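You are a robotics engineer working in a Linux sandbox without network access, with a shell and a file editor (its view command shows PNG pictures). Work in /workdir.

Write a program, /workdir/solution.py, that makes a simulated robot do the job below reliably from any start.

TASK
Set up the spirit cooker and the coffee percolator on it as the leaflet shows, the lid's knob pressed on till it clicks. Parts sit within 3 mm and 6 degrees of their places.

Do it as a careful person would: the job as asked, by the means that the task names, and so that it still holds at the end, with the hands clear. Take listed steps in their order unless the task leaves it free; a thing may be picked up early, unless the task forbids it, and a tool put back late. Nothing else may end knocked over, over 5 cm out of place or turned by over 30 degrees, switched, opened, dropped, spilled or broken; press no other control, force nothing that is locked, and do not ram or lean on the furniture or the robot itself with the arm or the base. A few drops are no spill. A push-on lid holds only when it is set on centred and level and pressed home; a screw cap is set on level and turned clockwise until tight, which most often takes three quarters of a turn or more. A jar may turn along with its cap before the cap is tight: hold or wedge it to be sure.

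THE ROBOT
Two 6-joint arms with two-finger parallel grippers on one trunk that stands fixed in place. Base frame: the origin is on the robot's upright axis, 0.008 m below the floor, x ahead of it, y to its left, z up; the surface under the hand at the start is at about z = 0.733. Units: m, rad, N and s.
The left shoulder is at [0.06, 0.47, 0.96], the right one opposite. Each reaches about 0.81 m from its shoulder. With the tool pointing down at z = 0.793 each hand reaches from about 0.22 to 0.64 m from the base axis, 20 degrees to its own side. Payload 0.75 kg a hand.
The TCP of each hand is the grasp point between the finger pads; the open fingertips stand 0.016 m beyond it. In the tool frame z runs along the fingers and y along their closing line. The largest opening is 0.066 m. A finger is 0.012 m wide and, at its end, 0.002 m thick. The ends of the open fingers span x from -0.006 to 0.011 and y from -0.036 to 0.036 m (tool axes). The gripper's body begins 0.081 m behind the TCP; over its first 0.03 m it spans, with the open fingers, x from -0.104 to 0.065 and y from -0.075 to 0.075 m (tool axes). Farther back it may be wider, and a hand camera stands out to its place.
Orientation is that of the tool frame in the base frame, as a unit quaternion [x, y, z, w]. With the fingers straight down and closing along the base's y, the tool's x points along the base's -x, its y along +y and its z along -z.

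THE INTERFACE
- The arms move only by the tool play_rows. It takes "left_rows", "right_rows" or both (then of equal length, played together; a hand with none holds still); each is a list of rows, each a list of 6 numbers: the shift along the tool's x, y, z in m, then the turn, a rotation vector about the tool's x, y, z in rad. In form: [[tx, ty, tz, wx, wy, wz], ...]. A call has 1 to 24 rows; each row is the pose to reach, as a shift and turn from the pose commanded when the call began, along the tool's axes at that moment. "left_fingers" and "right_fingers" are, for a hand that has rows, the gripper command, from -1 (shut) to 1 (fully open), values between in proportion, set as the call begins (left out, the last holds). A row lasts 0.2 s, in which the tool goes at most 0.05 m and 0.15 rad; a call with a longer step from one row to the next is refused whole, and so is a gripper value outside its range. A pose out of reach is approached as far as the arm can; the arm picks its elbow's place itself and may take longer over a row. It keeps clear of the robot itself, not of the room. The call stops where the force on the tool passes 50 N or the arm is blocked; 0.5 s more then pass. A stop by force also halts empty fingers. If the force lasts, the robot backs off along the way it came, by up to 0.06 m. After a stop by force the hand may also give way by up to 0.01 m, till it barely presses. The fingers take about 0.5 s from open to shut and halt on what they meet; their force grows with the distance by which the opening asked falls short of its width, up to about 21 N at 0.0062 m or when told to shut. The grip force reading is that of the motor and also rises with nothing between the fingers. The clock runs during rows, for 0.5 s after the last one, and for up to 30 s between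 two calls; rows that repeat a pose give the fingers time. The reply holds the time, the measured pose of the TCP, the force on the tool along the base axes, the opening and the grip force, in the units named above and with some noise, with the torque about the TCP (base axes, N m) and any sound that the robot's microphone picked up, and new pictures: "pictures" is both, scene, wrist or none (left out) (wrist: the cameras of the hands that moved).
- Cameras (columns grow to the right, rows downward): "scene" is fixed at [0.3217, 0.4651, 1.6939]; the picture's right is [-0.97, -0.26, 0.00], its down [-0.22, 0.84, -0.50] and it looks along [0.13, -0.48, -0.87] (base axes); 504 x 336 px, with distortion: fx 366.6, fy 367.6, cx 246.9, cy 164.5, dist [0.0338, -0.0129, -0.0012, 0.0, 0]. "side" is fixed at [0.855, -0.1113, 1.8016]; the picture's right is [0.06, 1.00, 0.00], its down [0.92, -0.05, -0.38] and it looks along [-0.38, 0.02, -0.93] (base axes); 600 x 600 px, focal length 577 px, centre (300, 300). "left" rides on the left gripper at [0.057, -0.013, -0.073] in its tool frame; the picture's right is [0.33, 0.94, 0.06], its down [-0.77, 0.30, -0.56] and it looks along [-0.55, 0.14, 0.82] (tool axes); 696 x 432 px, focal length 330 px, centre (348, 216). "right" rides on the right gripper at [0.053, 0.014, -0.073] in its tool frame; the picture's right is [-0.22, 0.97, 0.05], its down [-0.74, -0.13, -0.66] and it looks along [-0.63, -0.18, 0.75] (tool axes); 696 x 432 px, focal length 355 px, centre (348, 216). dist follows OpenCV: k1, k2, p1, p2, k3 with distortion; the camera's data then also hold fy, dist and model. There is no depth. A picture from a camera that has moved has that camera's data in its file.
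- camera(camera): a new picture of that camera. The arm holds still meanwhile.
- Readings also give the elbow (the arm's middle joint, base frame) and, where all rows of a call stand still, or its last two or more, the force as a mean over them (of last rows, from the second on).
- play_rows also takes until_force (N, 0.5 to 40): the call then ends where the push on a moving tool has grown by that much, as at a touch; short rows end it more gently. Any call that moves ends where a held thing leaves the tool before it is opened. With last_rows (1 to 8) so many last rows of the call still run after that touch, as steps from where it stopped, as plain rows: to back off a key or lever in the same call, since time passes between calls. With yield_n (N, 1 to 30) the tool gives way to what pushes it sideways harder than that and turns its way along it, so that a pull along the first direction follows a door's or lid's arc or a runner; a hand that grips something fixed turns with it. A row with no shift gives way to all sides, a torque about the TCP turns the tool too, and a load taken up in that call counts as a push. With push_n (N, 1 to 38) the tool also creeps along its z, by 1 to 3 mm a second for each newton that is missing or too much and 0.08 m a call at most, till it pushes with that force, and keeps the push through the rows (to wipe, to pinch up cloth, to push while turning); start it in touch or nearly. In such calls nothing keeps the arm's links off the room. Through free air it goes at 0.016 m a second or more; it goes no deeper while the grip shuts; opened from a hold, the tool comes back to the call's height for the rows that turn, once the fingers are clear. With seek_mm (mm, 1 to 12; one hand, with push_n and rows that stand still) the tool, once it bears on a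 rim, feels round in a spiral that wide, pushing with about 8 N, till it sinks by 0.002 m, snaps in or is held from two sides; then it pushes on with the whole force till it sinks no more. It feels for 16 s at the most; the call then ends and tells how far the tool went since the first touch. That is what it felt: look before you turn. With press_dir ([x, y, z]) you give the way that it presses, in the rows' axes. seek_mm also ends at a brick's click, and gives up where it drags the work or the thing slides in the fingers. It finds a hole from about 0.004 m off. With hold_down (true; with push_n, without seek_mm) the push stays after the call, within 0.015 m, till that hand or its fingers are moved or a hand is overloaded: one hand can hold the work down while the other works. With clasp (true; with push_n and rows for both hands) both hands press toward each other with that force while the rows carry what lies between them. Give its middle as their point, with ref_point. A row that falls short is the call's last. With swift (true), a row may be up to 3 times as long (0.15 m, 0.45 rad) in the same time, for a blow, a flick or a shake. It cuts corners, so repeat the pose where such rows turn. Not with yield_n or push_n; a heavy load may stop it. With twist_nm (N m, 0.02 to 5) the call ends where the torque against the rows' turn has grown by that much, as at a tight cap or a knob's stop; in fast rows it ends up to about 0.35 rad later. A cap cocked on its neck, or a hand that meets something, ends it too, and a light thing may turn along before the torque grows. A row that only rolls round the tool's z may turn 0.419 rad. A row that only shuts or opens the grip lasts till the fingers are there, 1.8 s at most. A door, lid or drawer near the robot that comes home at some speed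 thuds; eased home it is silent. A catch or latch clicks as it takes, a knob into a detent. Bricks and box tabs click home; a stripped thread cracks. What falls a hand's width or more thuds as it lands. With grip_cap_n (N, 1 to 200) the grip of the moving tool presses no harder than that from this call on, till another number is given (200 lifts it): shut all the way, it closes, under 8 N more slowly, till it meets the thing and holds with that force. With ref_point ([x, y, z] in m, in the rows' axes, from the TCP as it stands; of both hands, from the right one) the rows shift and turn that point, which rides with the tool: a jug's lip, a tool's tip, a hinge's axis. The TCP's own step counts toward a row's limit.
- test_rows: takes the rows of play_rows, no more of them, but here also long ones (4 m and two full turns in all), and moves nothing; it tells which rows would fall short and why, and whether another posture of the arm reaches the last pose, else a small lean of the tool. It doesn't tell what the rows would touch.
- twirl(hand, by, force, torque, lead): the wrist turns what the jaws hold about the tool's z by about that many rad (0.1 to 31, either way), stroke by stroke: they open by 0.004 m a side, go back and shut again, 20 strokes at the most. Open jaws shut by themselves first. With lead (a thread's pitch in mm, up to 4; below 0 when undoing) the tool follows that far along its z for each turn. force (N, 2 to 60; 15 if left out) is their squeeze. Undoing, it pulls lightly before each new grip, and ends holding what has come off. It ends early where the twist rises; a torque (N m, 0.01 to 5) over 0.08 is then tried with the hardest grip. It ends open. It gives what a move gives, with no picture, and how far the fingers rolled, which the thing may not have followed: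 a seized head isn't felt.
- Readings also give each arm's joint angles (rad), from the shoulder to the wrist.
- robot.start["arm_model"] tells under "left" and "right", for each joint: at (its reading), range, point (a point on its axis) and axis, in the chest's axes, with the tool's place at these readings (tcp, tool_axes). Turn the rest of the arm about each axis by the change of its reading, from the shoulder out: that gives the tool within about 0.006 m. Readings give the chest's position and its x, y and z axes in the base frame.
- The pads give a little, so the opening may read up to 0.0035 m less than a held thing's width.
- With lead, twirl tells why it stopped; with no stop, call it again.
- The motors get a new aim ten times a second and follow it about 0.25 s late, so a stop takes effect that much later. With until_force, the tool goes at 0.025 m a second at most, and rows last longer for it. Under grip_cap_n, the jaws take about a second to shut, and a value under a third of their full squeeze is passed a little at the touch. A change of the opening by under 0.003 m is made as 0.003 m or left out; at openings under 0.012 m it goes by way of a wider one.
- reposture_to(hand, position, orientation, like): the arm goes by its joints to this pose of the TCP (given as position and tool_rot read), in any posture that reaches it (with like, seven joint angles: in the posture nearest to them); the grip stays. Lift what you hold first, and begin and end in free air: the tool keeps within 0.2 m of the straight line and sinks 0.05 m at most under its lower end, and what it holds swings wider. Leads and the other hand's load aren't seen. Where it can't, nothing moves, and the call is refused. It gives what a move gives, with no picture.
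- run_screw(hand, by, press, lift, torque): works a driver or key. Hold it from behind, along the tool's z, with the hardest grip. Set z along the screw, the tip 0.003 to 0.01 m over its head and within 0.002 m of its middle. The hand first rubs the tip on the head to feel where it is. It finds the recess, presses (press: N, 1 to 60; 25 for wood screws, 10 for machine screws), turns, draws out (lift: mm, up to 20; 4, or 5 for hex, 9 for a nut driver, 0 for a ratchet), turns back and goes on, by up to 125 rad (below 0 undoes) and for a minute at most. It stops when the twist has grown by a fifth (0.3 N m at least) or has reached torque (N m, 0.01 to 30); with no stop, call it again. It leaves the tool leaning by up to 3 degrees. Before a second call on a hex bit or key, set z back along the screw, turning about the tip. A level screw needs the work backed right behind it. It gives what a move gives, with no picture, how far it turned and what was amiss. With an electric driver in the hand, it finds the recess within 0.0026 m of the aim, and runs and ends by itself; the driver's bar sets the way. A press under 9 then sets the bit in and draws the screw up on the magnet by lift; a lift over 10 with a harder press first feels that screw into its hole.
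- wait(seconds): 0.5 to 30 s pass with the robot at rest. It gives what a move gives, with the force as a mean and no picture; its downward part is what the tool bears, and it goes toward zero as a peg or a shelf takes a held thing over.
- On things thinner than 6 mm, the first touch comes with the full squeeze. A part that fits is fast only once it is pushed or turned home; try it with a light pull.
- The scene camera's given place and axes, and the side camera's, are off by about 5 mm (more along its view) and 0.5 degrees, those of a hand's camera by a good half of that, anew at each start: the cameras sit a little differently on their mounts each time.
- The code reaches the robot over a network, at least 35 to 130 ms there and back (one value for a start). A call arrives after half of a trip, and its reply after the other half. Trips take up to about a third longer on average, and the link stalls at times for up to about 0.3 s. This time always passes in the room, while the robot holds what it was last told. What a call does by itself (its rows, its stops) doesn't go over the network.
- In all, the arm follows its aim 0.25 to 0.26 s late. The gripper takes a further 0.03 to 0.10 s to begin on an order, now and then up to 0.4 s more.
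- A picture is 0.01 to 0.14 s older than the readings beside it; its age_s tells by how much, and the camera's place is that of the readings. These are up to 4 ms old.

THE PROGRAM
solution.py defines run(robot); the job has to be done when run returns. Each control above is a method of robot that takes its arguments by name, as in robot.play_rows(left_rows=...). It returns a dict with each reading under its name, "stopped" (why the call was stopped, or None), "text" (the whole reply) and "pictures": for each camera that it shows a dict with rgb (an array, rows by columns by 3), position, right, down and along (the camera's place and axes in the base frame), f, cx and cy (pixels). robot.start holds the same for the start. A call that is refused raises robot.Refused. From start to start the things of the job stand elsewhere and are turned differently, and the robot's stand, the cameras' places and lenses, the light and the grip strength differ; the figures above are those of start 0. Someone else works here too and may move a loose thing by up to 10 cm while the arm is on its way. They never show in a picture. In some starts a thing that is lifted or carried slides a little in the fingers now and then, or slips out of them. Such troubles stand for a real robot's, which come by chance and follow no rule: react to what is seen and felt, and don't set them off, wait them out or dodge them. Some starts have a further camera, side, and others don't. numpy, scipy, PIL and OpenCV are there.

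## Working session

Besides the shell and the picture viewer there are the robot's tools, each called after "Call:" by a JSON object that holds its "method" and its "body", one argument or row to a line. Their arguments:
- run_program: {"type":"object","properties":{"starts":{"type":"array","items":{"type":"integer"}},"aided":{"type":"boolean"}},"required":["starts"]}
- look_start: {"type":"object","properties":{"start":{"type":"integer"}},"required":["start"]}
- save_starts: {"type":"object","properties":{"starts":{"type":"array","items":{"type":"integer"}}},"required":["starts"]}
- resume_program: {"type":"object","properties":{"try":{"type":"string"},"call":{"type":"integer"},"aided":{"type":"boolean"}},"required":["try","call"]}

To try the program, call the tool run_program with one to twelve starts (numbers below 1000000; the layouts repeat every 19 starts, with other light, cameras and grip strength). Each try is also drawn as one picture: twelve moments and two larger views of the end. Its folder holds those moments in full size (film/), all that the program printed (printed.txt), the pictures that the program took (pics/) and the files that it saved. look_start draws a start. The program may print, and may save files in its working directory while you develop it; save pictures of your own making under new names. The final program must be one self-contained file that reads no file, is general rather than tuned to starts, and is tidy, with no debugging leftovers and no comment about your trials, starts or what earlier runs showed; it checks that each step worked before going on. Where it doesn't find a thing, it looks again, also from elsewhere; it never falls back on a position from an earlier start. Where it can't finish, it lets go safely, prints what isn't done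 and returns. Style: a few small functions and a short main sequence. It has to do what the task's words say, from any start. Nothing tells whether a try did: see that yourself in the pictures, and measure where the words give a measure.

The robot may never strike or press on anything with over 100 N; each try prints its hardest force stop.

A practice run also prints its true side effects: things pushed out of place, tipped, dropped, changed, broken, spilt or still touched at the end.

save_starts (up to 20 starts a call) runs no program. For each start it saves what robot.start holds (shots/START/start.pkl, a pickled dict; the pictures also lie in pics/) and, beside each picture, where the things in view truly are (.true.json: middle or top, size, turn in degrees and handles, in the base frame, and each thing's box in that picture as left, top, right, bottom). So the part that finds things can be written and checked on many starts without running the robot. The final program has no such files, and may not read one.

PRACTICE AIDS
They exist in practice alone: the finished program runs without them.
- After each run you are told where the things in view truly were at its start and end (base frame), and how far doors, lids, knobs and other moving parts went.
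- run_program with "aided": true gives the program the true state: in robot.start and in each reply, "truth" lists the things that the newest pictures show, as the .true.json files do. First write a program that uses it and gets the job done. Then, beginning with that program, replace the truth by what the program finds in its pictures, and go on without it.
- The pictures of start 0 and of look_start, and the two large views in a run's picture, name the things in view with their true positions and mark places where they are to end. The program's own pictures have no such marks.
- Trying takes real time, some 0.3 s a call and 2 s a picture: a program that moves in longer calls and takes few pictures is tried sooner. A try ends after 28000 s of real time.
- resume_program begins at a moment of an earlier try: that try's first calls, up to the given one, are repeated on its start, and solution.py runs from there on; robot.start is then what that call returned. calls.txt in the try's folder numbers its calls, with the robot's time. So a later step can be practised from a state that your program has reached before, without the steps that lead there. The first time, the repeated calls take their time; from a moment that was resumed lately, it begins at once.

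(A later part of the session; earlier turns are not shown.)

```bash
cd /workdir && cat src/70_*
```

```text
# ---------------------------------------------------------------- seeing

GOOD, SURE = .42, .55       # least score of a fit where a part is expected, and elsewhere
FILL = {'steel': .65, 'brass': .35, 'orange': .25, 'blue': .5, 'black': .55}     # usual share of the colour
SLACK = np.diag(np.array([2, 2, .3, 5, 5, 30, 0]) * MM) ** 2        # how a part may shift unnoticed
JOLT = np.diag(np.array([6, 6, 4, 130, 130, 50, 0]) * MM) ** 2      # and how when it is knocked or slips


class Scene:
    def __init__(self, robot):
        self.belief = Belief()
        self.table = Frame(self.belief, None, shift(z=.728), [0, 0, .012, 0, 0, 0])
        self.arms = [Arm(robot, self.belief, side) for side in ('left', 'right')]
        self.parts = [Part(self.belief, self.table, kind) for kind in LEAFLET]
        self.rack, self.border, self.station = [], None, None

    def note_table(self):
        """The table reaches at least as far as the parts lie; the rests stand on a rack."""
        self.parts[2:5] = rests = sorted(self.parts[2:5], key=lambda part: -abs(part.pose[1, 3]))
        x, y = np.array([apply(part.pose, [.005, 0, 0])[:2] for part in rests]).T
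        ends = max(y.max() - .115, y.mean() - .07), min(y.min() + .115, y.mean() + .07)
        self.rack = [(x.mean(), along, .036) for along in np.linspace(*ends, 6)]
        self.border = ConvexHull([apply(part.pose @ spin, [part.kind.radius, 0, 0])[:2]
                                  for part in self.parts for spin in spins(12)]).equations

    def part(self, kind):
        return next(part for part in self.parts if part.kind is kind)

    def stack(self):
        """The base with all that it bears, as one kind of thing."""
        base, grow = self.part(BASE), np.diag([self.belief.scale] * 3 + [1])
        if not any(part.parent is base for part in self.parts):
            return BASE
        kind = replace(BASE, colour='orange' if self.part(SHIELD).root is base else 'steel', solids=[
            Placed(solid, inv(base.pose @ grow) @ part.pose @ grow)
            for part in self.parts if part.root is base for solid in part.kind.solids])
        kind.headings = turn(Z, [heading(base.pose)])
        return kind

    def top(self, part):
        """Height of a part's top, with all that it bears."""
        return max([part.pose[2, 3] + part.kind.height * self.belief.scale]
                   + [self.top(other) for other in self.parts if other.parent is part])

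    def off_axis(self, pose):
        return (pose - self.part(BASE).pose)[:2, 3]

    def clicked(self):
        return any(arm.clicked for arm in self.arms)

    def holder(self, part):
        return next((arm for arm in self.arms if arm.load is part), None)

    def other(self, arm):
        return self.arms[arm is self.arms[0]]

    def take(self, arm, part, grip):
        """The shut fingers have centred the part and turned it flat against them."""
        part.attach(arm.tool)
        pads = adjoint(inv(part.local) @ shift(*PAD))
        part.loosen(pads @ np.diag(np.array([.6, 3, .6, 50, 25, 50]) * MM) ** 2 @ pads.T)
        error = to_vector(shift(*-PAD) @ inv(grip) @ inv(part.local) @ shift(*PAD))
        rate = inv(pads) @ np.eye(len(self.belief.cov))[part.index]
        self.belief.update(rate[[1, 3, 5]], error[[1, 3, 5]], np.diag([.3 * MM, .02, .015]) ** 2)
        part.loosen(pads @ np.diag(np.array([.5, .1, .5, 1 + 800 * abs(grip[:2, 3] @ grip[:2, 1]), 25, 5]) * MM) ** 2 @ pads.T)
        arm.load, part.seated = part, False
        if part.kind is KNOB:
            arm.clicked = self.other(arm).clicked = False

    def leave(self, arm, bearer):
        """The part is let go on its bearer; both may have shifted a little."""
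        part, arm.load = arm.load, None
        part.misses = 2
        part.attach(bearer)
        part.loosen(np.diag(np.array([1.2, 1.2, 1.5, 30, 30, 30]) * MM) ** 2)
        if bearer is self.table:
            part.local = shift(*part.local[:2, 3]) @ turn(Z, heading(part.local))
            part.forget([.005, .005, .0003, .002, .002, .05])
        else:
            self.part(BASE).loosen(np.diag(np.array([1, 1, 0, 0, 0, 15]) * MM) ** 2)

    def look(self, arm):
        """Takes a picture, corrects the belief by it and returns the parts that it shows."""
        return Sight(self, arm).study()


class Sight:
    """One picture of the scene."""

    def __init__(self, scene, arm):
        self.scene, self.belief, self.arm, self.picture = scene, scene.belief, arm, arm.picture()

    def study(self):
        if self.arm.width > .06:
            self.check_fingers()
        base, pot, stack = self.scene.part(BASE), self.scene.part(POT), self.scene.stack()
        parts = sorted((part for part in self.scene.parts if not (pot.seated and part.kind in (BURNER, REST))),
                       key=lambda part: -part.kind.radius)
        if stack is not BASE and base.found:
            fit, shown, *_ = self.measure(base, self.outline(stack), SLACK)
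            base.found = shown < 1.5 or fit.score > .36
        seen = [part for part in parts if (part.root.found or part is part.root) and (part.found or part.confirmed)
                and self.track(part)]
        missing = dict.fromkeys(stack if part is base else part.kind for part in parts if not part.found)
        finds = sorted((find for kind in missing for find in self.search(kind)), key=lambda find: -find[0])
        seen += [part for find in finds if (part := self.adopt(*find))]
        if pot in seen and not pot.heading_clear():
            self.vote(pot)
        return seen

    def outline(self, kind, but=None, only=None):
        """Function that gives a kind's edges at a pose, less those that something hides."""
        back, grow = inv(self.arm.camera.pose), np.diag([self.belief.scale] * 3 + [1])
        hands = [(inv(back @ pose), solids) for arm in self.scene.arms for pose, solids in arm.bodies()]
        others = [(back @ part.pose @ grow, part) for part in self.scene.parts if part.found and part.root.found
                  and part is not but and (but or part in [arm.load for arm in self.scene.arms])]

        def visible(pose, alone=False):
            pose = pose @ grow
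            edges = np.vstack([solid.edges(inv(pose)[:3, 3]) for solid in only or kind.solids])
            points = apply(pose, edges[:, :3])
            rays = unit(points)
            points -= .7 * MM * rays
            shown = np.flatnonzero(self.picture.inside(self.picture.project(points)) | alone)
            near = [(inv(where), part.kind.solids) for where, part in others
                    if norm(np.cross(rays[::5], where[:3, 3]), axis=1).min() < np.hypot(part.kind.radius, part.kind.height)]
            for into, solids in (hands + near) * (not alone) + [(inv(pose), kind.solids)]:
                for solid in solids:
                    shown = shown[~solid.hides(into[:3, 3], apply(into, points[shown]))]
            return edges[shown] * self.belief.scale
        return visible

    def check_fingers(self):
        """The open fingers show where the camera sits on the hand."""
        edges = FINGER_EDGES + [0, self.arm.width / 2, 0, 0, 0, 0]
        edges = np.r_[edges, edges * [1, -1, 1, 1, -1, 1]]
        pose, rate = self.belief.between(self.arm.tool, self.arm.camera)
        edges, rate[6] = edges[self.picture.inside(self.picture.project(apply(pose, edges[:, :3])))], 0
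        noise = np.diag(np.array([.2, .2, .3, 3, 3, 3, 1]) * MM) ** 2
        fit = self.picture.fit(lambda _: edges, pose, rate @ self.belief.cov @ rate.T + noise, 3)
        if fit.score > .5:
            self.belief.update(rate, fit.measured, fit.noise + noise)

    def measure(self, part, outline, slack):
        """Fit near the part's pose; how much of it shows, in turns round it; rate and noise for the filter."""
        pose, rate = self.belief.between(part, self.arm.camera)
        noise = np.diag(np.r_[1, 1, 2, [1 / part.kind.radius] * 4] * .15 * MM) ** 2
        fit = self.picture.fit(outline, pose, rate @ self.belief.cov @ rate.T + noise + slack, 3)
        return fit, fit.length * pose[2, 3] / self.picture.focal / (2 * np.pi * part.kind.radius), rate, noise

    def track(self, part):
        """Measures a part where it is expected. One that should show on the table and does not is lost."""
        outline, loose = self.outline(part.kind, part), part.parent is self.scene.table
        fit, shown, rate, noise = self.measure(part, outline, SLACK)
        if not loose and shown > .8 and fit.score < .65:
            wide = self.measure(part, outline, JOLT)[0]
            if wide.score > max(SURE, fit.score + .12) and wide.length > .7 * fit.length:
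                fit = wide
                part.loosen(JOLT[:6, :6])
        mistakable = part.kind is REST and rate[1] @ self.belief.cov @ rate[1] > (6 * MM) ** 2 and loose
        if (shown < .5 and fit.length < 120) or fit.score < (GOOD if part.found else SURE) or mistakable:
            part.misses += int(shown > .8)
            part.found = part.found and not (shown > .8 and loose)
            return False
        if fit.measured @ inv(rate @ self.belief.cov @ rate.T + noise + fit.noise) @ fit.measured > 22:
            if shown < .8 and fit.length < 300:     # too little of it shows to tell that it has moved
                return False
            part.loosen(SLACK[:6, :6])
        self.belief.update(rate, fit.measured, fit.noise + noise)
        ray = unit((part.pose - self.arm.camera.pose)[:3, 3])
        if norm(ray - part.ray) > .3 and fit.score > SURE:
            part.ray, part.confirmed = ray, True
        part.score, part.found, part.misses = fit.score, True, 0
        return True

    def vote(self, pot):
        """Handle and spout are small beside the pot's body, so they alone vote on its heading."""
        outline, turns = self.outline(POT, pot, POT.solids[1:]), spins(len(pot.votes))
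        pot.local = pot.local @ turn(Z, -heading(pot.local))
        for i, pose in enumerate(inv(self.arm.camera.pose) @ pot.pose @ turns):
            if len(edges := outline(pose)):
                pixels, normals, _, length = self.picture.sample(pose, edges)
                pot.votes[i] += (self.picture.match(pixels, normals, 1.8)[1].mean() - .35) * length * pose[2, 3] / self.picture.focal
        pot.local = pot.local @ turns[pot.votes.argmax()]
        pot.forget([.005, .005, .0003, .002, .002, .03])
        self.track(pot)

    def search(self, kind):
        """Scores and poses of what looks like this kind, anywhere on the table."""
        picture, outline, mask = self.picture, self.outline(kind), self.picture.coloured(kind.colour)
        table = inv(self.arm.camera.pose) @ self.scene.table.pose
        spread = np.diag(np.array([18, 18, 6, 20, 20, 200, 5]) * MM) ** 2
        rough = []
        for x, y in np.mgrid[.2:.86:.05, -.8:.61:.05].reshape(2, -1).T:
            pose = table @ shift(x, y, RACK * (kind is REST))
            middle = apply(pose, [0, 0, kind.height / 2])
            pixel, zoom = picture.project(middle), picture.focal / middle[2]
            if picture.inside(pixel) and norm(middle) < .6:
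                low, high = (np.int32(pixel + side * zoom * (.025 + kind.radius / 2)).clip(0) for side in (-1, 1))
                if mask[low[1]:high[1], low[0]:high[0]].sum() > (.5 * zoom * kind.radius) ** 2:
                    rough += [self.rate(kind, outline, mask, pose @ spin, spread, 1)
                              for spin in (spins(12) if kind is REST else kind.headings[:1])]
        spread[:2, :2] /= 50
        finds, turns = [], inv(kind.headings[0]) @ kind.headings
        for score, _, pose in sorted(rough, key=lambda find: -find[0])[:15]:
            if score > .3 and (kind is REST or all(norm((pose - other)[:3, 3]) > .01 for *_, other in finds)):
                finds.append(max((self.rate(kind, outline, mask, pose @ spin, spread, 3) for spin in turns),
                                 key=lambda find: find[0]))
        return [find for find in finds if find[0] > SURE]

    def rate(self, kind, outline, mask, pose, spread, rounds):
        """Fits a kind near a pose; the score also asks for its colour and for a telling view."""
        fit = self.picture.fit(outline, pose, spread, rounds)
        pose = pose @ to_pose(fit.error)
        if fit.score < .3 or not len(edges := outline(pose)):
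            return 0., kind, pose
        area = np.zeros(mask.shape, np.uint8)
        cv2.fillConvexPoly(area, cv2.convexHull(np.int32(self.picture.project(apply(pose, edges[:, :3])) + .5)), 1)
        factors = [mask[area > 0].mean() / FILL[kind.colour], len(edges) / len(outline(pose, alone=True)) / .85]
        if kind is REST:        # it stands out from a light ground; seen edge on, it is like a joint between planks
            around = cv2.dilate(area, np.ones((9, 9), np.uint8)) > area
            factors += [(1 - mask[around].mean()) / .6, abs(unit(pose[:3, 3]) @ pose[:3, 1]) / .2]
        if kind is STEM:        # unlike the basket, it has no dark bore at its top
            column, row = np.int32(self.picture.project(apply(pose, [0, 0, kind.height])) + .5).clip(0, self.picture.size - 1)
            factors.append(self.picture.rgb[row, column].sum() / self.picture.rgb[area > 0].sum(1).mean() / .7)
        return fit.score * np.minimum(factors, 1).prod(), kind, pose

    def adopt(self, score, kind, pose):
        """Puts a missing part where something like it was found, unless a likelier part is there."""
        part = next((part for part in self.scene.parts if part.kind.name == kind.name and not part.found), None)
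        world = self.arm.camera.pose @ pose
        rivals = [other for other in self.scene.parts if other.found and other.root.found
                  and norm((other.pose - world)[:2, 3]) < .85 * max(kind.radius, other.kind.radius)]
        if not part or any(other.kind is kind or other.parent is not self.scene.table or other.score > score
                           for other in rivals):
            return None
        for other in rivals:
            other.found, other.confirmed, other.score = False, False, 0.
        part.parent, part.seated, part.confirmed, part.votes[:] = self.scene.table, kind not in LEAFLET, False, 0
        part.ray = unit((world - self.arm.camera.pose)[:3, 3])
        part.local = shift(*world[:2, 3], RACK * self.belief.scale * (kind is REST)) @ turn(Z, heading(world))
        part.forget([.04, .04, .0003, .002, .002, .2 if kind.symmetry else 1e-4])
        expected, rate = self.belief.between(part, self.arm.camera)
        self.belief.update(rate[:3], to_vector(inv(expected) @ pose)[:3], np.eye(3) * .002 ** 2
                           + np.outer(*[inv(pose)[:3, 3]] * 2) * .03 ** 2)
        part.found = True
        part.found = any([self.track(member) for member in self.scene.parts if member.root is part])
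        part.confirmed = part.seated
        return part if part.found else None
```

```bash
cd /workdir && cat src/80_*
```

```text
# ---------------------------------------------------------------- planning

LEANS = turn(Y, -np.arange(-.6, 1.01, .1)) @ DOWN
EASY_TORQUE = 9     # N m; the shoulder lifts only a little more than this
LANE_MARGIN = np.array([5, 8, 8, 8, 8, 8, 8, 16]) * MM


def hand_discs(opening):
    """The underside of the hand as level discs: x, y, z in the tool frame, and radius."""
    levels = [(16, -1, 9, 0, 2), (2, -6, 12, 1, 8), (-12, -11, 15, 3, 14), (-27, -16, 18, 4, 20),
              (-42, -21, 22, 6, 27), (-58, -21, 28, 6, 28)]
    fingers = [(x, side * (y + opening / MM / 2), z, 1) for z, x0, x1, y0, y1 in levels
               for x in (x0, (x0 + x1) / 2, x1) for y in (y0, y1) for side in (-1, 1)]
    palm = [(x, y, -81, 19) for x in (-20, 15, 48) for y in (-58, -29, 0, 29, 58)]
    bracket = [(x, y, -81, 19) for x in (-87, -55) for y in (-15, 15)]
    return np.array(fingers + palm + bracket + [(45, 0, -140, 40), (-80, 0, -130, 30)]) * MM


def obstacles(scene, but):
    """Upright rings: x, y, z of the top, inner and outer radius."""
    size = scene.belief.scale * MM
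    rack = [(x, y, scene.table.pose[2, 3] + RACK - 3 * MM, 0, radius) for x, y, radius in scene.rack]
    return rack + [(*apply(part.pose, ring[:3]), *ring[3:]) for part in scene.parts
                   if part.score and but not in (part, part.parent) for ring in np.array(part.kind.bulk) * size]


def arm_balls(arm, angles):
    """Centres of balls of about 5 cm radius that hold forearm and hand."""
    elbow, wrist = (arm.forward(angles, joints)[..., None, :3, 3] for joints in (3, 4))
    hand = np.array([(0, 0, -.02, 1), (.02, -.035, -.1, 1), (.02, .035, -.1, 1), (-.065, 0, -.11, 1)])
    return np.concatenate([wrist + (elbow - wrist) * np.linspace(0, 1, 5)[:, None],
                           (hand @ np.swapaxes(arm.forward(angles), -1, -2))[..., :3]], -2)


def clearance(scene, arm, poses, angles, discs, but=None):
    """For each tool pose, the least gap to parts and table."""
    balls, rings = arm_balls(arm, angles), obstacles(scene, but)
    points = np.concatenate([discs[:, :3] @ poses[:, :3, :3].swapaxes(1, 2) + poses[:, None, :3, 3],
                             balls[:, :5] - [0, 0, .04]], 1)
    radii = np.r_[discs[:, 3], [.04] * 5]
    gap = (points[..., 2] - scene.table.pose[2, 3] + .01 * (radii < .002)).min(1)
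    for x, y, top, inner, outer in rings:
        apart = np.hypot(points[..., 0] - x, points[..., 1] - y)
        gap = np.minimum(gap, np.maximum(np.maximum(apart - outer, inner - apart) - radii, points[..., 2] - top).min(1))
    return gap


def elbow_room(scene, arm, angles):
    """For each posture, the gap to the other arm."""
    other = scene.other(arm)
    return norm(arm_balls(arm, angles)[:, :, None] - arm_balls(other, other.angles), axis=-1).min((1, 2)) - .125


def tightness(gap):
    return np.where(gap > -.002, 4 * np.exp(-gap / .008), np.inf)


def effort(scene, arm, poses, opening, lift, but=None):
    """How awkward each tool pose is to come down to from so far above; infinite if it cannot be done."""
    shape, poses = poses.shape[:-2], poses.reshape(-1, 4, 4)
    _, first, copies = np.unique((poses.reshape(-1, 16) @ np.sqrt(np.arange(2, 18) * np.pi + 1)).round(8), True, True)
    poses, cost = poses[first], 0.
    for height in lift, 0:
        angles = arm.inverse(shift(z=height) @ poses)
        margin = np.minimum(angles - LIMITS[0], LIMITS[1] - angles) - [0, .04, .03, .1, .08, .15]
        strain = (1 - margin / [.3, .1, .4, .5, .3, .4]).clip(0) ** 2
        cost = cost + np.where((margin > 0).all(1), strain.sum(1), np.inf)
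    cost += np.where((poses @ [0, 0, -.081, 1])[:, 0] > .265, 2 * tilt(poses @ DOWN) ** 2, np.inf)
    cost += .1 * angles[:, 3] ** 2 + .03 * angles[:, 5] ** 2
    torque = 5.66 * np.sin(angles[:, 1] + .2) + 3 * np.sin(angles[:, 1] + angles[:, 2])
    torque += (but.kind.weight if but else 0) * norm(poses[:, :2, 3] - arm.shoulder[:2], axis=1)
    cost += 3 * (torque - EASY_TORQUE).clip(0) ** 2
    able = np.isfinite(cost)
    cost[able] += tightness(clearance(scene, arm, poses[able], angles[able], hand_discs(opening), but))
    return cost[copies].reshape(shape)


def grips(kind, scale):
    """Tool poses, in the part's frame, that hold it."""
    x, y, z = np.multiply(kind.grip, scale * MM)
    around = spins(1 if kind is REST else 24)
    if kind is POT:         # clear of handle and spout
        around = around[abs(around[:, 0, 0]) > .7]
    holds = shift(x, y, z + 8 * MM) @ spins(2 if x or y else 1)[:, None] @ LEANS @ shift(*-PAD)
    return (around[:, None, None] @ holds).reshape(-1, 4, 4)


def seats(scene, part):
    """Poses in which the part would sit right on its bearer."""
    kind, x, z = part.kind.seat
    size, bearer = scene.belief.scale * MM, scene.part(kind)
    poses = bearer.pose @ spins(3 if part.kind.symmetry else 24) @ shift(x * size, 0, z * size)
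    if part.kind is POT:    # handle square to one of the rests
        poses = poses @ turn(Z, -np.pi / 2)
    taken = [other.pose for other in scene.parts
             if other.kind is part.kind and other is not part and (other.seated or other.parent is bearer)]
    return np.array([pose for pose in poses if all(norm((pose - other)[:2, 3]) > .02 for other in taken)])


def transfer_costs(scene, part, goals):
    """Grips, and the effort by arm, grip and goal of bringing the part there."""
    kind, holder = part.kind, scene.holder(part)
    holds = inv(part.local)[None] if holder else grips(kind, scene.belief.scale)
    stages = [(goals, kind.depth * MM + (.015 if holder else .025), 1)]
    if not holder:
        stages.append((part.pose[None], max(.05, part.sunk + .02), 1))
    if kind is BASE:                                    # too heavy to lift at arm's length, so it is slid
        stages += [(glide(part.pose, goals, share), 0, .3) for share in (1 / 3, 2 / 3)]
    costs = np.array([sum(weight * effort(scene, arm, poses @ holds[:, None], kind.opening * MM, lift, part)
                          for poses, lift, weight in stages) + (0 if holder in (None, arm) else np.inf)
                      for arm in scene.arms])
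    return holds, costs + 6 * holds[:, 2, :1].clip(max=0) ** 2      # the camera should not look over the part


def choose_transfer(scene, part, goals, extra):
    """The arm, the grip and the goal that cost least."""
    holds, costs = transfer_costs(scene, part, goals)
    if not np.isfinite(costs + extra).any():
        raise OutOfReach(f'no hand can carry the {part.kind.name} to its place')
    arm, hold, goal = np.unravel_index((costs + extra).argmin(), costs.shape)
    return scene.arms[arm], holds[hold], goals[goal]


def footprint(part):
    """Discs that cover the part from above: x, y, radius."""
    return [(*apply(part.pose, ring[:3])[:2], ring[4]) for ring in np.array(part.kind.bulk) * part.belief.scale * MM]


def gaps_to(spots, discs):
    discs = np.array(discs)
    return (norm(spots[..., None, :] - discs[:, :2], axis=-1) - discs[:, 2]).min(-1)


def crowding(gap):
    return 14 * np.exp(-gap / .015)


def table_spots(scene, radius):
    """Points where a thing of this radius stands safely on the table, clear of the rack."""
    spots = np.mgrid[.2:.7:.01, -.7:.5:.01].reshape(2, -1).T
    inside = (spots @ scene.border[:, :2].T + scene.border[:, 2]).max(1) < -.6 * radius
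    return spots[inside & (gaps_to(spots, scene.rack) > radius + .004)]


def best_spots(spots, cost, count):
    """Numbers of the cheapest spots that lie some way apart."""
    for _ in range(count):
        yield (best := cost.argmin())
        cost = np.where(norm(spots - spots[best], axis=1) < .035, np.inf, cost)


def side_spots(scene, part, near=None):
    """Free poses on the table near a part or a point, and their costs."""
    radius = .075 if part.kind is POT else part.kind.radius
    spots = table_spots(scene, radius)
    discs = [disc for other in scene.parts if other is not part for disc in footprint(other)]
    discs += [(*spot, BASE.radius + margin) for spot, margin in zip(lane(scene, scene.station), LANE_MARGIN)]
    cost = crowding(gaps_to(spots, discs) - radius - .01)
    cost += 8 * norm(spots - (part.pose[:2, 3] if near is None else near), axis=1)
    cost += 500 * (np.min([norm(spots - arm.shoulder[:2], axis=1) for arm in scene.arms], 0) - .58).clip(0) ** 2
    best, turns = list(best_spots(spots, cost, 8)), spins(24)
    return scene.table.pose @ np.concatenate([shift(*spot) @ turns for spot in spots[best]]), cost[best].repeat(len(turns))


def filling_cost(scene, rests, sockets):
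    """Least effort of putting the rests into each row of sockets."""
    costs = [transfer_costs(scene, rest, sockets.reshape(-1, 4, 4))[1].min((0, 1)).clip(0, 50).reshape(sockets.shape[:2])
             for rest in rests]
    return np.min([sum(cost[:, i] for cost, i in zip(costs, order)) for order in permutations(range(len(rests)))], 0)


def destinations(scene, part):
    """Poses in which a part may end, and what each costs the rests that are still to come."""
    rests = [rest for rest in scene.parts if rest.kind is REST and not rest.seated and rest is not part]
    if part.kind is BASE:
        poses = scene.table.pose @ shift(*scene.station) @ spins(24)
        sockets = poses[:, None] @ spins(3) @ shift(REST.seat[1] * MM, 0, REST.seat[2] * MM)
        return poses, filling_cost(scene, rests, sockets) + .3 * abs(heading(inv(part.pose) @ poses))
    poses = seats(scene, part)
    if part.kind is REST:
        return poses, filling_cost(scene, rests, np.array([np.delete(poses, i, 0) for i in range(len(poses))]))
    return poses, 0.


def lane(scene, stations):
    """Points that the base's middle passes on its way to each station."""
    return np.linspace(scene.part(BASE).pose[:2, 3], stations, 9)[1:]


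def in_the_way(scene):
    return [part for part in scene.parts if part.kind not in (BASE, REST) and part.parent is scene.table
            and (gaps_to(lane(scene, scene.station), footprint(part)) < BASE.radius + LANE_MARGIN).any()]


def rehearse(scene, station):
    """Effort of the whole job with the base at this station."""
    scene.station, saved = station, [(part, part.local) for part in scene.parts]
    steps = [(part, side_spots) for part in in_the_way(scene)]
    total = sum(3 + 100 * part.kind.radius for part, _ in steps)
    for part, places in steps + [(part, destinations) for part in scene.parts]:
        goals, extra = places(scene, part)
        cost = transfer_costs(scene, part, goals)[1].min((0, 1)).clip(0, 100)
        best = (cost + extra).argmin()
        total += cost[best] + .1 * cost[best] ** 2
        part.local, part.seated = inv(scene.table.pose) @ goals[best], True
    for part, local in saved:
        part.local, part.seated = local, False
    return total


def choose_station(scene):
    """Where both hands can best work on the base."""
    spots = table_spots(scene, BASE.radius)
    cost = 30. * (gaps_to(lane(scene, spots), scene.rack).min(0) < BASE.radius)
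    for part in scene.parts:
        if part.kind not in (BASE, REST):
            gaps = gaps_to(lane(scene, spots), footprint(part)) - BASE.radius
            cost += np.where(gaps.min(0) < .008, np.inf, crowding(gaps[-1])).clip(0, 3 + 100 * part.kind.radius)
    for arm in scene.arms:
        fetches_rests = arm.sign * scene.part(REST).pose[1, 3] > 0
        cost += (2000 if fetches_rests else 500) * (norm(spots - arm.shoulder[:2], axis=1) - .55).clip(0) ** 2
    return min(spots[list(best_spots(spots, cost, 8))], key=lambda spot: rehearse(scene, spot))


def travel(scene, arm, pose, opening=None):
    """Up, across and down to the pose, as high as it takes to pass over everything."""
    discs, load = hand_discs(max(arm.width, opening or 0)), arm.load
    if load:
        discs = np.r_[discs, [(*apply(load.local, [x, y, 0]), outer) for x, y, *_, outer in np.array(load.kind.bulk) * MM]]
    ends = arm.forward(np.array([arm.angles, arm.solve(pose)]))
    best = None
    for height in np.arange(ends[:, 2, 3].min(), max(1.15, ends[:, 2, 3].min() + .01), .02):
        up, down = (arm.inverse(np.linspace(end, shift(z=max(0, height - end[2, 3])) @ end, 4)).clip(*LIMITS) for end in ends)
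        across = np.linspace(up[-1], down[-1], 40)
        gap = np.min([clearance(scene, arm, arm.forward(across), across, discs, load), elbow_room(scene, arm, across)])
        if best is None or gap > best[0] + .002:
            best = gap, up, down
        if gap > .035:
            break
    gap, up, down = best
    if gap < -.005:
        raise Trouble(f'the {arm.side} arm has no free way')
    for path in up[1:], down[-1:], down[-2::-1]:
        if abs(path[-1] - arm.angles).max() > .03:
            arm.follow(path, opening)


def park(scene, arm):
    if arm.sign * arm.tool.pose[1, 3] < .38 or arm.tool.pose[2, 3] < .98:
        travel(scene, arm, shift(.35, .45 * arm.sign, 1.02) @ DOWN, None if arm.load else OPEN)


def view(scene, arm, target, distance, dislike):
    """Looks at a point from where dislike(direction of sight) and effort are least; returns what is seen."""
    poses = np.tile((spins(24)[:, None] @ LEANS).reshape(-1, 4, 4), (3, 1, 1))
    farther = np.repeat([0, .05, .1], len(poses) // 3)
    cameras = poses @ arm.mount
    sight = cameras[:, :3, :3] @ unit([0, -.2, 1])      # beside the fingers
    poses[:, :3, 3] = target - (distance + farther)[:, None] * sight - cameras[:, :3, 3]
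    cost = effort(scene, arm, shift(z=-.02) @ poses, OPEN, .02) + dislike(sight) + 15 * farther
    cost += tightness(elbow_room(scene, arm, arm.inverse(poses)) - .01)
    if not np.isfinite(cost.min()):
        return []
    travel(scene, arm, poses[cost.argmin()], OPEN)
    return scene.look(arm)
```

```bash
cd /workdir && cat src/90_*
```

```text
# ---------------------------------------------------------------- skills

SURVEY = [(.42, .12), (.42, -.16), (.42, -.45), (.36, .3), (.58, .22), (.6, -.5), (.6, -.2), (.3, -.3),
          (.3, .05), (.55, .02), (.45, -.62), (.5, .45), (.3, -.08), (.7, -.35)]
MIDDLE = .36, 0     # both hands reach it
PROBES = np.array([(0, 0), (0, 0), (1, 0), (-1, 0), (0, 1), (0, -1)]) * 1.2 * MM
CENTRED = POT, STEM, BASKET, LID        # these have play in their seats
TOUCH, HARD = 5.5, 16       # N; upward force readings that the joints' friction does not explain


def survey(scene):
    """Looks over the table, first where a lost part was last, until every part is seen from two sides."""
    spots = [tuple(part.pose[:2, 3]) for part in scene.parts if part.score and not part.found] * 3 + SURVEY * 2
    for count in range(40):
        doubtful = [part for part in scene.parts if part.found and not (part.confirmed and part.heading_clear())]
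        missing = [part.kind for part in scene.parts if not part.found]
        if not doubtful and not missing:
            return
        fellows = [part for part in scene.parts if part.found and part.kind in missing and not part.seated]
        side = np.array([np.cos(2.4 * count), np.sin(2.4 * count), 0])
        if (near := doubtful or fellows) and (count % 3 or not missing) and (count > 2 or scene.rack):
            part = near[count % len(near)]
            (x, y), distance = part.pose[:2, 3], .22 + 2 * part.kind.radius
            face = part.pose[:3, 1] * (part.kind is REST)

            def dislike(ray):
                return 8 * ((ray[:, 2] + .8) ** 2 - norm(ray - part.ray, axis=1).clip(0, .6)
                            - abs(ray @ face).clip(0, .45)) + ray @ side
        else:
            (x, y), distance = spots[0], .38
            spots = spots[1:] + spots[:1]

            def dislike(ray):
                return 12 * ray[:, 2] + ray @ side * min(5, 1 + count / 2)
        arm = min(scene.arms, key=lambda arm: (bool(arm.load), -arm.sign * y))
        park(scene, scene.other(arm))
        view(scene, arm, apply(scene.table.pose, [x, y, .02]), distance, dislike)
    raise Trouble(f"cannot make out: {', '.join(kind.name for kind in missing + [part.kind for part in doubtful])}")


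def align(arm, goal, point, tolerance):
    """Corrects the tool until a point of it is right over where it is at the goal."""
    arm.strain = np.zeros(6)
    for _ in range(8):
        error = apply(goal, point) - apply(arm.tool.pose, point)
        if norm(error[:2]) < tolerance and abs(error[2]) < 3 * MM and norm(to_vector(inv(goal) @ arm.tool.pose)[3:]) < .025:
            return
        arm.steer(shift(z=np.clip(-error[2], -2 * MM, 2 * MM)) @ goal, point)
        if arm.force[2] > HARD:
            return arm.relax()


def lower(arm, goal, point):
    """Straight down to the goal in short steps; returns how far above it the tool is held up."""
    def gap():
        return (apply(arm.tool.pose, point) - apply(goal, point))[2]

    asked, lowest, arm.strain = 0, gap(), np.zeros(6)
    while gap() > MM:
        if asked > (4 if gap() < 3 * MM else 10 if arm.force[2] > TOUCH else 30) * MM or arm.force[2] > HARD:
            arm.relax()
            break
        step = min(gap(), np.clip(gap() / 4, 3.5 * MM, 6 * MM))
        arm.steer(shift(z=gap() - step) @ goal, point)
        asked += step
        if gap() < lowest - 1.2 * MM:
            asked, lowest, arm.strain = 0, gap(), np.zeros(6)
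    return gap()


def climb(arm, height):
    """Straight up in short steps, so that nothing is brushed."""
    start, arm.strain = arm.tool.pose, np.zeros(6)
    for _ in range(int(height / .003) + 7):
        risen = (arm.tool.pose - start)[2, 3]
        if risen > height:
            return
        arm.steer(shift(z=risen + 5 * MM) @ start, arm.load.local[:3, 3] if arm.load else PAD)
    arm.relax()


def sight(scene, arm, part):
    """Looks at a part until it is still; it has to be there, and about where it was."""
    first = part.pose
    for _ in range(4):
        last = part.pose
        scene.look(arm)
        if not part.root.found or norm(to_vector(inv(first) @ part.pose) * [1, 1, 1, 0, 0, .1]) > .025:
            raise Trouble(f'the {part.kind.name} is not where it was')
        if norm((part.pose - last)[:2, 3]) < 3 * MM:
            return


def pick(scene, arm, part, grip):
    """Comes down on a part, looking at it on the way, and shuts the fingers on it."""
    kind = part.kind
    over = shift(z=scene.top(part) - apply(part.pose, np.multiply(kind.grip, MM))[2] + .01)
    park(scene, scene.other(arm))
    if kind is REST:
        view(scene, arm, apply(part.pose, [0, 0, .025]), .17, lambda ray: -5 * abs(ray @ part.pose[:3, 1]).clip(0, .6))
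    travel(scene, arm, over @ part.pose @ grip @ shift(z=-.045), OPEN)
    sight(scene, arm, part)
    arm.line(over @ part.pose @ grip @ shift(z=-.005), opening=kind.opening * MM)
    align(arm, over @ part.pose @ grip, PAD, 3 * MM)
    sight(scene, arm, part)
    align(arm, over @ part.pose @ grip, PAD, 1.5 * MM)
    if lower(arm, part.pose @ grip, PAD) > 4 * MM:
        raise Trouble(f'the fingers do not get down to the {kind.name}')
    align(arm, part.pose @ grip, PAD, 1.2 * MM)
    arm.set_fingers(0)
    if not arm.holds(kind):
        raise Trouble(f'the {kind.name} is not between the fingers')
    scene.take(arm, part, grip)


def lift(arm, height):
    """A shoulder at its limit gets the load up once it has drawn it nearer."""
    goal = shift(z=height) @ arm.tool.pose
    inward = unit((arm.shoulder - goal[:3, 3]) * [1, 1, 0])
    for nearer in 0, 0, .01, .02, .04, .06, .08:
        arm.strain = np.zeros(6)
        arm.line(shift(*nearer * inward) @ goal, .008)
        if (goal - arm.tool.pose)[2, 3] < .018:
            return
        if nearer:
            arm.relax()
    raise Trouble(f'the {arm.load.kind.name} does not come up')


def let_go(scene, arm, bearer):
    part = arm.load
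    scene.leave(arm, bearer)
    arm.set_fingers(part.kind.opening * MM)
    climb(arm, .008)
    arm.rise(.03)
    scene.look(arm)


def watch(scene, arm, part):
    """Looks at a part in the other hand from the side."""
    view(scene, arm, part.pose[:3, 3], .24,
         lambda ray: 6 * (ray[:, 2] + .6) ** 2 - 3 * abs(ray @ part.pose[:3, 1]) * (part.kind is REST))


def centre(scene, arm, seat):
    """Brings a part that has play in its seat just down, on the base's axis; tells whether it got down."""
    point, arm.strain = arm.load.local[:3, 3], np.zeros(6)
    goal = shift(*-scene.off_axis(seat)) @ seat @ inv(arm.load.local)
    for count in range(16):
        *aside, gap = apply(arm.tool.pose, point) - apply(goal, point)
        near = norm(aside) < (.7 + .04 * count + .6 * (gap < MM)) * MM      # once down, it would drag its bearer along
        if (near and gap < 3 * MM) or arm.force[2] > HARD:
            break
        arm.steer(shift(z=gap - 2.5 * MM if near else np.clip(gap, 2.5 * MM, 6 * MM)) @ goal, point)
    if arm.force[2] > HARD:
        arm.relax()
    return gap < 3.5 * MM


def place(scene, arm, part, bearer, goal):
    """Lowers the held part onto its bearer; the other hand's camera watches."""
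    kind, other, loose = part.kind, scene.other(arm), bearer is scene.table
    depth = 0 if loose else kind.depth * MM * scene.belief.scale
    seat = inv(bearer.pose) @ goal
    clear = 0 if loose else scene.top(bearer.root) - (bearer.pose @ seat)[2, 3]

    def aim(height, x=0, y=0):
        return shift(x, y, height) @ bearer.pose @ seat @ inv(part.local), part.local[:3, 3]

    park(scene, other)
    travel(scene, arm, aim(max(clear + .02, depth + .035))[0])
    sight(scene, arm, part if loose else bearer)
    if clear > depth + .02:
        align(arm, *aim(clear + .012), 3 * MM)
        arm.line(aim(depth + .018)[0])
    for attempt, probe in enumerate(PROBES):
        if not loose:
            align(arm, *aim(depth + .012), 2 * MM)
            if attempt:
                scene.look(other)
            else:
                watch(scene, other, part)
            sight(scene, arm, bearer)
            if part.misses > 1:
                raise Trouble(f'the {kind.name} is not seen between the fingers')
        align(arm, *aim(depth + .005, *probe), 2 * MM if loose else .8 * MM)
        if loose or kind not in CENTRED:
            if lower(arm, *aim(.7 * MM, *probe)) < 2.8 * MM:
                return
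        elif lower(arm, *aim(5 * MM, *probe)) < 2 * MM and centre(scene, arm, bearer.pose @ seat):
            return
        climb(arm, (aim(depth + .01)[0] - arm.tool.pose)[2, 3])
        scene.look(arm)
    raise Trouble(f'the {kind.name} does not go into its seat')


def carry(scene, part, bearer, places):
    """Brings a part to the best of places(scene, part) on its bearer."""
    if not scene.holder(part):
        arm, grip, _ = choose_transfer(scene, part, *places(scene, part))
        sunk = part.sunk
        pick(scene, arm, part, grip)
        if sunk:
            climb(arm, sunk)
        lift(arm, .03)
    arm, _, goal = choose_transfer(scene, part, *places(scene, part))
    place(scene, arm, part, bearer, goal)
    let_go(scene, arm, bearer)


def set_aside(scene, part, near=None):
    carry(scene, part, scene.table, partial(side_spots, near=near))


def move_base(scene, base):
    """Clears a lane and slides the base to where both hands can work on it."""
    if not scene.rack:
        scene.note_table()
    scene.station = choose_station(scene)
    for part in in_the_way(scene):
        set_aside(scene, part)
    arm, grip, goal = choose_transfer(scene, base, *destinations(scene, base))
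    pick(scene, arm, base, grip)
    try:
        way = glide(base.pose, goal, np.linspace(0, 1, 22))
        arm.follow([arm.solve(shift(z=.006) @ pose @ inv(base.local)) for pose in way])
        lower(arm, goal @ inv(base.local), PAD)
    finally:
        let_go(scene, arm, scene.table)
    base.seated = True


def nearest_seat(scene, part):
    return min(seats(scene, part), key=lambda seat: norm(seat - part.pose))


def seat_error(scene, part):
    """Shift of the part's middle, and its turn, from its seat."""
    middle = shift(z=part.kind.height / 2)
    return to_vector(inv(nearest_seat(scene, part) @ middle) @ part.pose @ middle)


def sits(scene, part, tolerance):
    """Whether a part is in its seat. One that is about level and down lies flat, which tells its place better."""
    error = seat_error(scene, part)
    if part.misses > 1 or abs(error[2]) > 1.2 * tolerance or norm(error[3:5]) > 27 * tolerance:
        return False
    flat = [2, 4] if part.kind is REST else [2, 3, 4]
    noise = np.diag([.5 * MM] + [.2 * MM / part.kind.radius] * (len(flat) - 1)) ** 2
    scene.belief.update(np.eye(len(scene.belief.cov))[part.index][flat], -error[flat], noise)
    error = seat_error(scene, part)
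    return norm(error[:2]) < tolerance and (abs(error[5]) < 32 * tolerance or not part.kind.symmetry)


def inspect(scene, part):
    """Looks at a part afresh with each hand."""
    for arm in scene.arms:
        park(scene, scene.other(arm))
        outward = unit((part.pose - part.root.pose)[:3, 3] * [1, 1, 0]) * (part.kind is REST)
        view(scene, arm, apply(part.pose, [0, 0, part.kind.height / 2]), .18 + part.kind.radius,
             lambda ray: 6 * (ray[:, 2] + .8) ** 2 - 3 * norm(ray - part.ray, axis=1) + 8 * (ray @ outward).clip(0))


def check(scene, part, tolerance):
    part.seated = True
    if not sits(scene, part, tolerance):
        inspect(scene, part)
        if part.root.found and not sits(scene, part, tolerance):
            part.seated, part.found = False, part.misses < 2
            raise Trouble(f'the {part.kind.name} does not sit right')


def review(scene, part):
    """Checks a part that was just let go, with the camera that watched."""
    scene.look(max(scene.arms, key=lambda arm: norm((arm.tool.pose - part.pose)[:2, 3])))
    check(scene, part, 2.7 * MM)


def trim(scene, part, tolerance):
    """Lifts a part a little and sets it down again while it stands off the base's axis."""
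    for _ in range(2):
        if norm(scene.off_axis(part.pose)) < tolerance:
            return
        bearer, seat = part.parent, part.local
        arm, grip, _ = choose_transfer(scene, part, part.pose[None], 0)
        pick(scene, arm, part, grip)
        climb(arm, 3 * MM)
        watch(scene, scene.other(arm), part)
        sight(scene, arm, bearer)
        centre(scene, arm, bearer.pose @ seat)
        let_go(scene, arm, bearer)
        review(scene, part)


def assemble(scene, part):
    """Brings a part to its seat and checks that it sits there."""
    carry(scene, part, scene.part(part.kind.seat[0]), destinations)
    review(scene, part)
    if part.kind in (POT, STEM):
        trim(scene, scene.part(POT), 1.8 * MM)
    if part.kind in (BASKET, LID):
        trim(scene, part, 2.1 * MM)


def press(scene, arm, knob, push):
    """Bears on the knob, harder and harder until it has clicked, and eases the percolator onto the base's axis."""
    align(arm, shift(z=.008) @ knob.pose @ push, TIP, MM)
    lower(arm, knob.pose @ push, TIP)
    aside = np.mean([scene.off_axis(scene.part(kind).pose) for kind in (POT, BASKET, LID)], 0)
    goal, arm.strain = shift(*-aside) @ arm.tool.pose, np.zeros(6)
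    for _ in range(70):
        *aside, height = apply(arm.tool.pose, TIP) - apply(goal, TIP)
        enough = scene.clicked() and arm.force[2] > 9
        if (enough and norm(aside) < .6 * MM) or arm.force[2] > 41 or norm(arm.force) > 46 or height < -.015:
            break
        arm.steer(shift(z=height - 3.5 * MM * (not enough)) @ goal, TIP)
    arm.relax()
    climb(arm, .004)


def press_knob(scene, knob):
    """Presses the knob on with the shut fingertips."""
    pushes = shift(z=KNOB.height * scene.belief.scale) @ (spins(24)[:, None] @ LEANS).reshape(-1, 4, 4) @ shift(*-TIP)
    costs = np.array([effort(scene, arm, knob.pose @ pushes, 0, .04, knob) for arm in scene.arms]) + 5 * tilt(pushes @ DOWN)
    arm, push = scene.arms[costs.min(1).argmin()], pushes[costs.min(0).argmin()]
    for _ in range(3):
        park(scene, scene.other(arm))
        travel(scene, arm, shift(z=.03) @ knob.pose @ push, OPEN)
        sight(scene, arm, knob)
        align(arm, shift(z=.012) @ knob.pose @ push, TIP, 2 * MM)
        sight(scene, arm, knob)
        arm.set_fingers(0)
        press(scene, arm, knob, push)
        arm.rise(.04)
        inspect(scene, scene.part(POT))
        if not scene.clicked():
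            raise Trouble('the knob has not clicked')
        if all(norm(scene.off_axis(scene.part(kind).pose)) < 2.3 * MM for kind in CENTRED):
            return


def note_drop(scene, arm):
    """A part has left the fingers. It is looked for in its seat if it was over that, else on the table."""
    part = arm.load
    bearer, seat = scene.part(part.kind.seat[0]), nearest_seat(scene, part)
    part.found = part.confirmed = part.seated = bearer.seated and norm((seat - part.pose)[:2, 3]) < .02
    scene.leave(arm, bearer if part.seated else scene.table)
    if part.seated:
        part.local = inv(bearer.pose) @ seat


def back_off(scene):
    """Takes the hands out of the way after a trouble."""
    for arm in scene.arms:
        if arm.load and not arm.holds(arm.load.kind):
            note_drop(scene, arm)
        if not arm.load and arm.width < .06:
            arm.set_fingers(arm.width + .012)
        climb(arm, min(.03 + (arm.load.kind.depth * MM if arm.load else 0), .98 - arm.tool.pose[2, 3]))


def bring_nearer(scene, part):
    """Sets a part down between the arms for another grip, or else has the base moved anew."""
    if scene.holder(part) or (part.kind is not REST and norm(part.pose[:2, 3] - MIDDLE) > .15):
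        set_aside(scene, part, MIDDLE)
    else:
        scene.part(BASE).seated = False


def advance(scene, troubles):
    """Checks what has been built and takes the next step; tells whether there was one."""
    survey(scene)
    base, *others = scene.parts
    for part in others:
        if part.seated and part.root is base:
            check(scene, part, 3.6 * MM)
    todo = [part for part in scene.parts if not part.seated]
    held = next(filter(scene.holder, todo), None)
    early = [part for part in others if todo and LEAFLET.index(part.kind) > LEAFLET.index(todo[0].kind)
             and part.root is base and not (part.kind is KNOB and part.seated and scene.clicked())]
    if held and (held.kind is not todo[0].kind or early or troubles > 1):
        set_aside(scene, held)
    elif early:
        set_aside(scene, early[-1])
    elif base in todo:
        move_base(scene, base)
    elif todo:
        try:
            assemble(scene, held or todo[0])
        except OutOfReach:
            bring_nearer(scene, held or todo[0])
            raise
    elif not scene.clicked():
        press_knob(scene, scene.part(KNOB))
    else:
        return False
    return True


def finish(scene):
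    """Puts down what is held, takes the hands away and tells what is not done."""
    for arm in scene.arms:
        with suppress(Trouble):
            if arm.load:
                set_aside(scene, arm.load)
        with suppress(Trouble):
            park(scene, arm)
    for part in scene.parts[1:]:
        if not part.seated:
            print(f'Not done: the {part.kind.name} is not in its place.')
    if not scene.clicked():
        print('Not done: the knob is not pressed on.')


def run(robot):
    scene, troubles, record = Scene(robot), 0, 0
    while troubles < 7:
        try:
            if not advance(scene, troubles):
                break
            if (count := sum(part.seated for part in scene.parts)) > record:
                troubles, record = 0, count
        except Trouble as trouble:
            print(trouble)
            troubles += 1
            with suppress(Trouble):
                back_off(scene)
    finish(scene)
```

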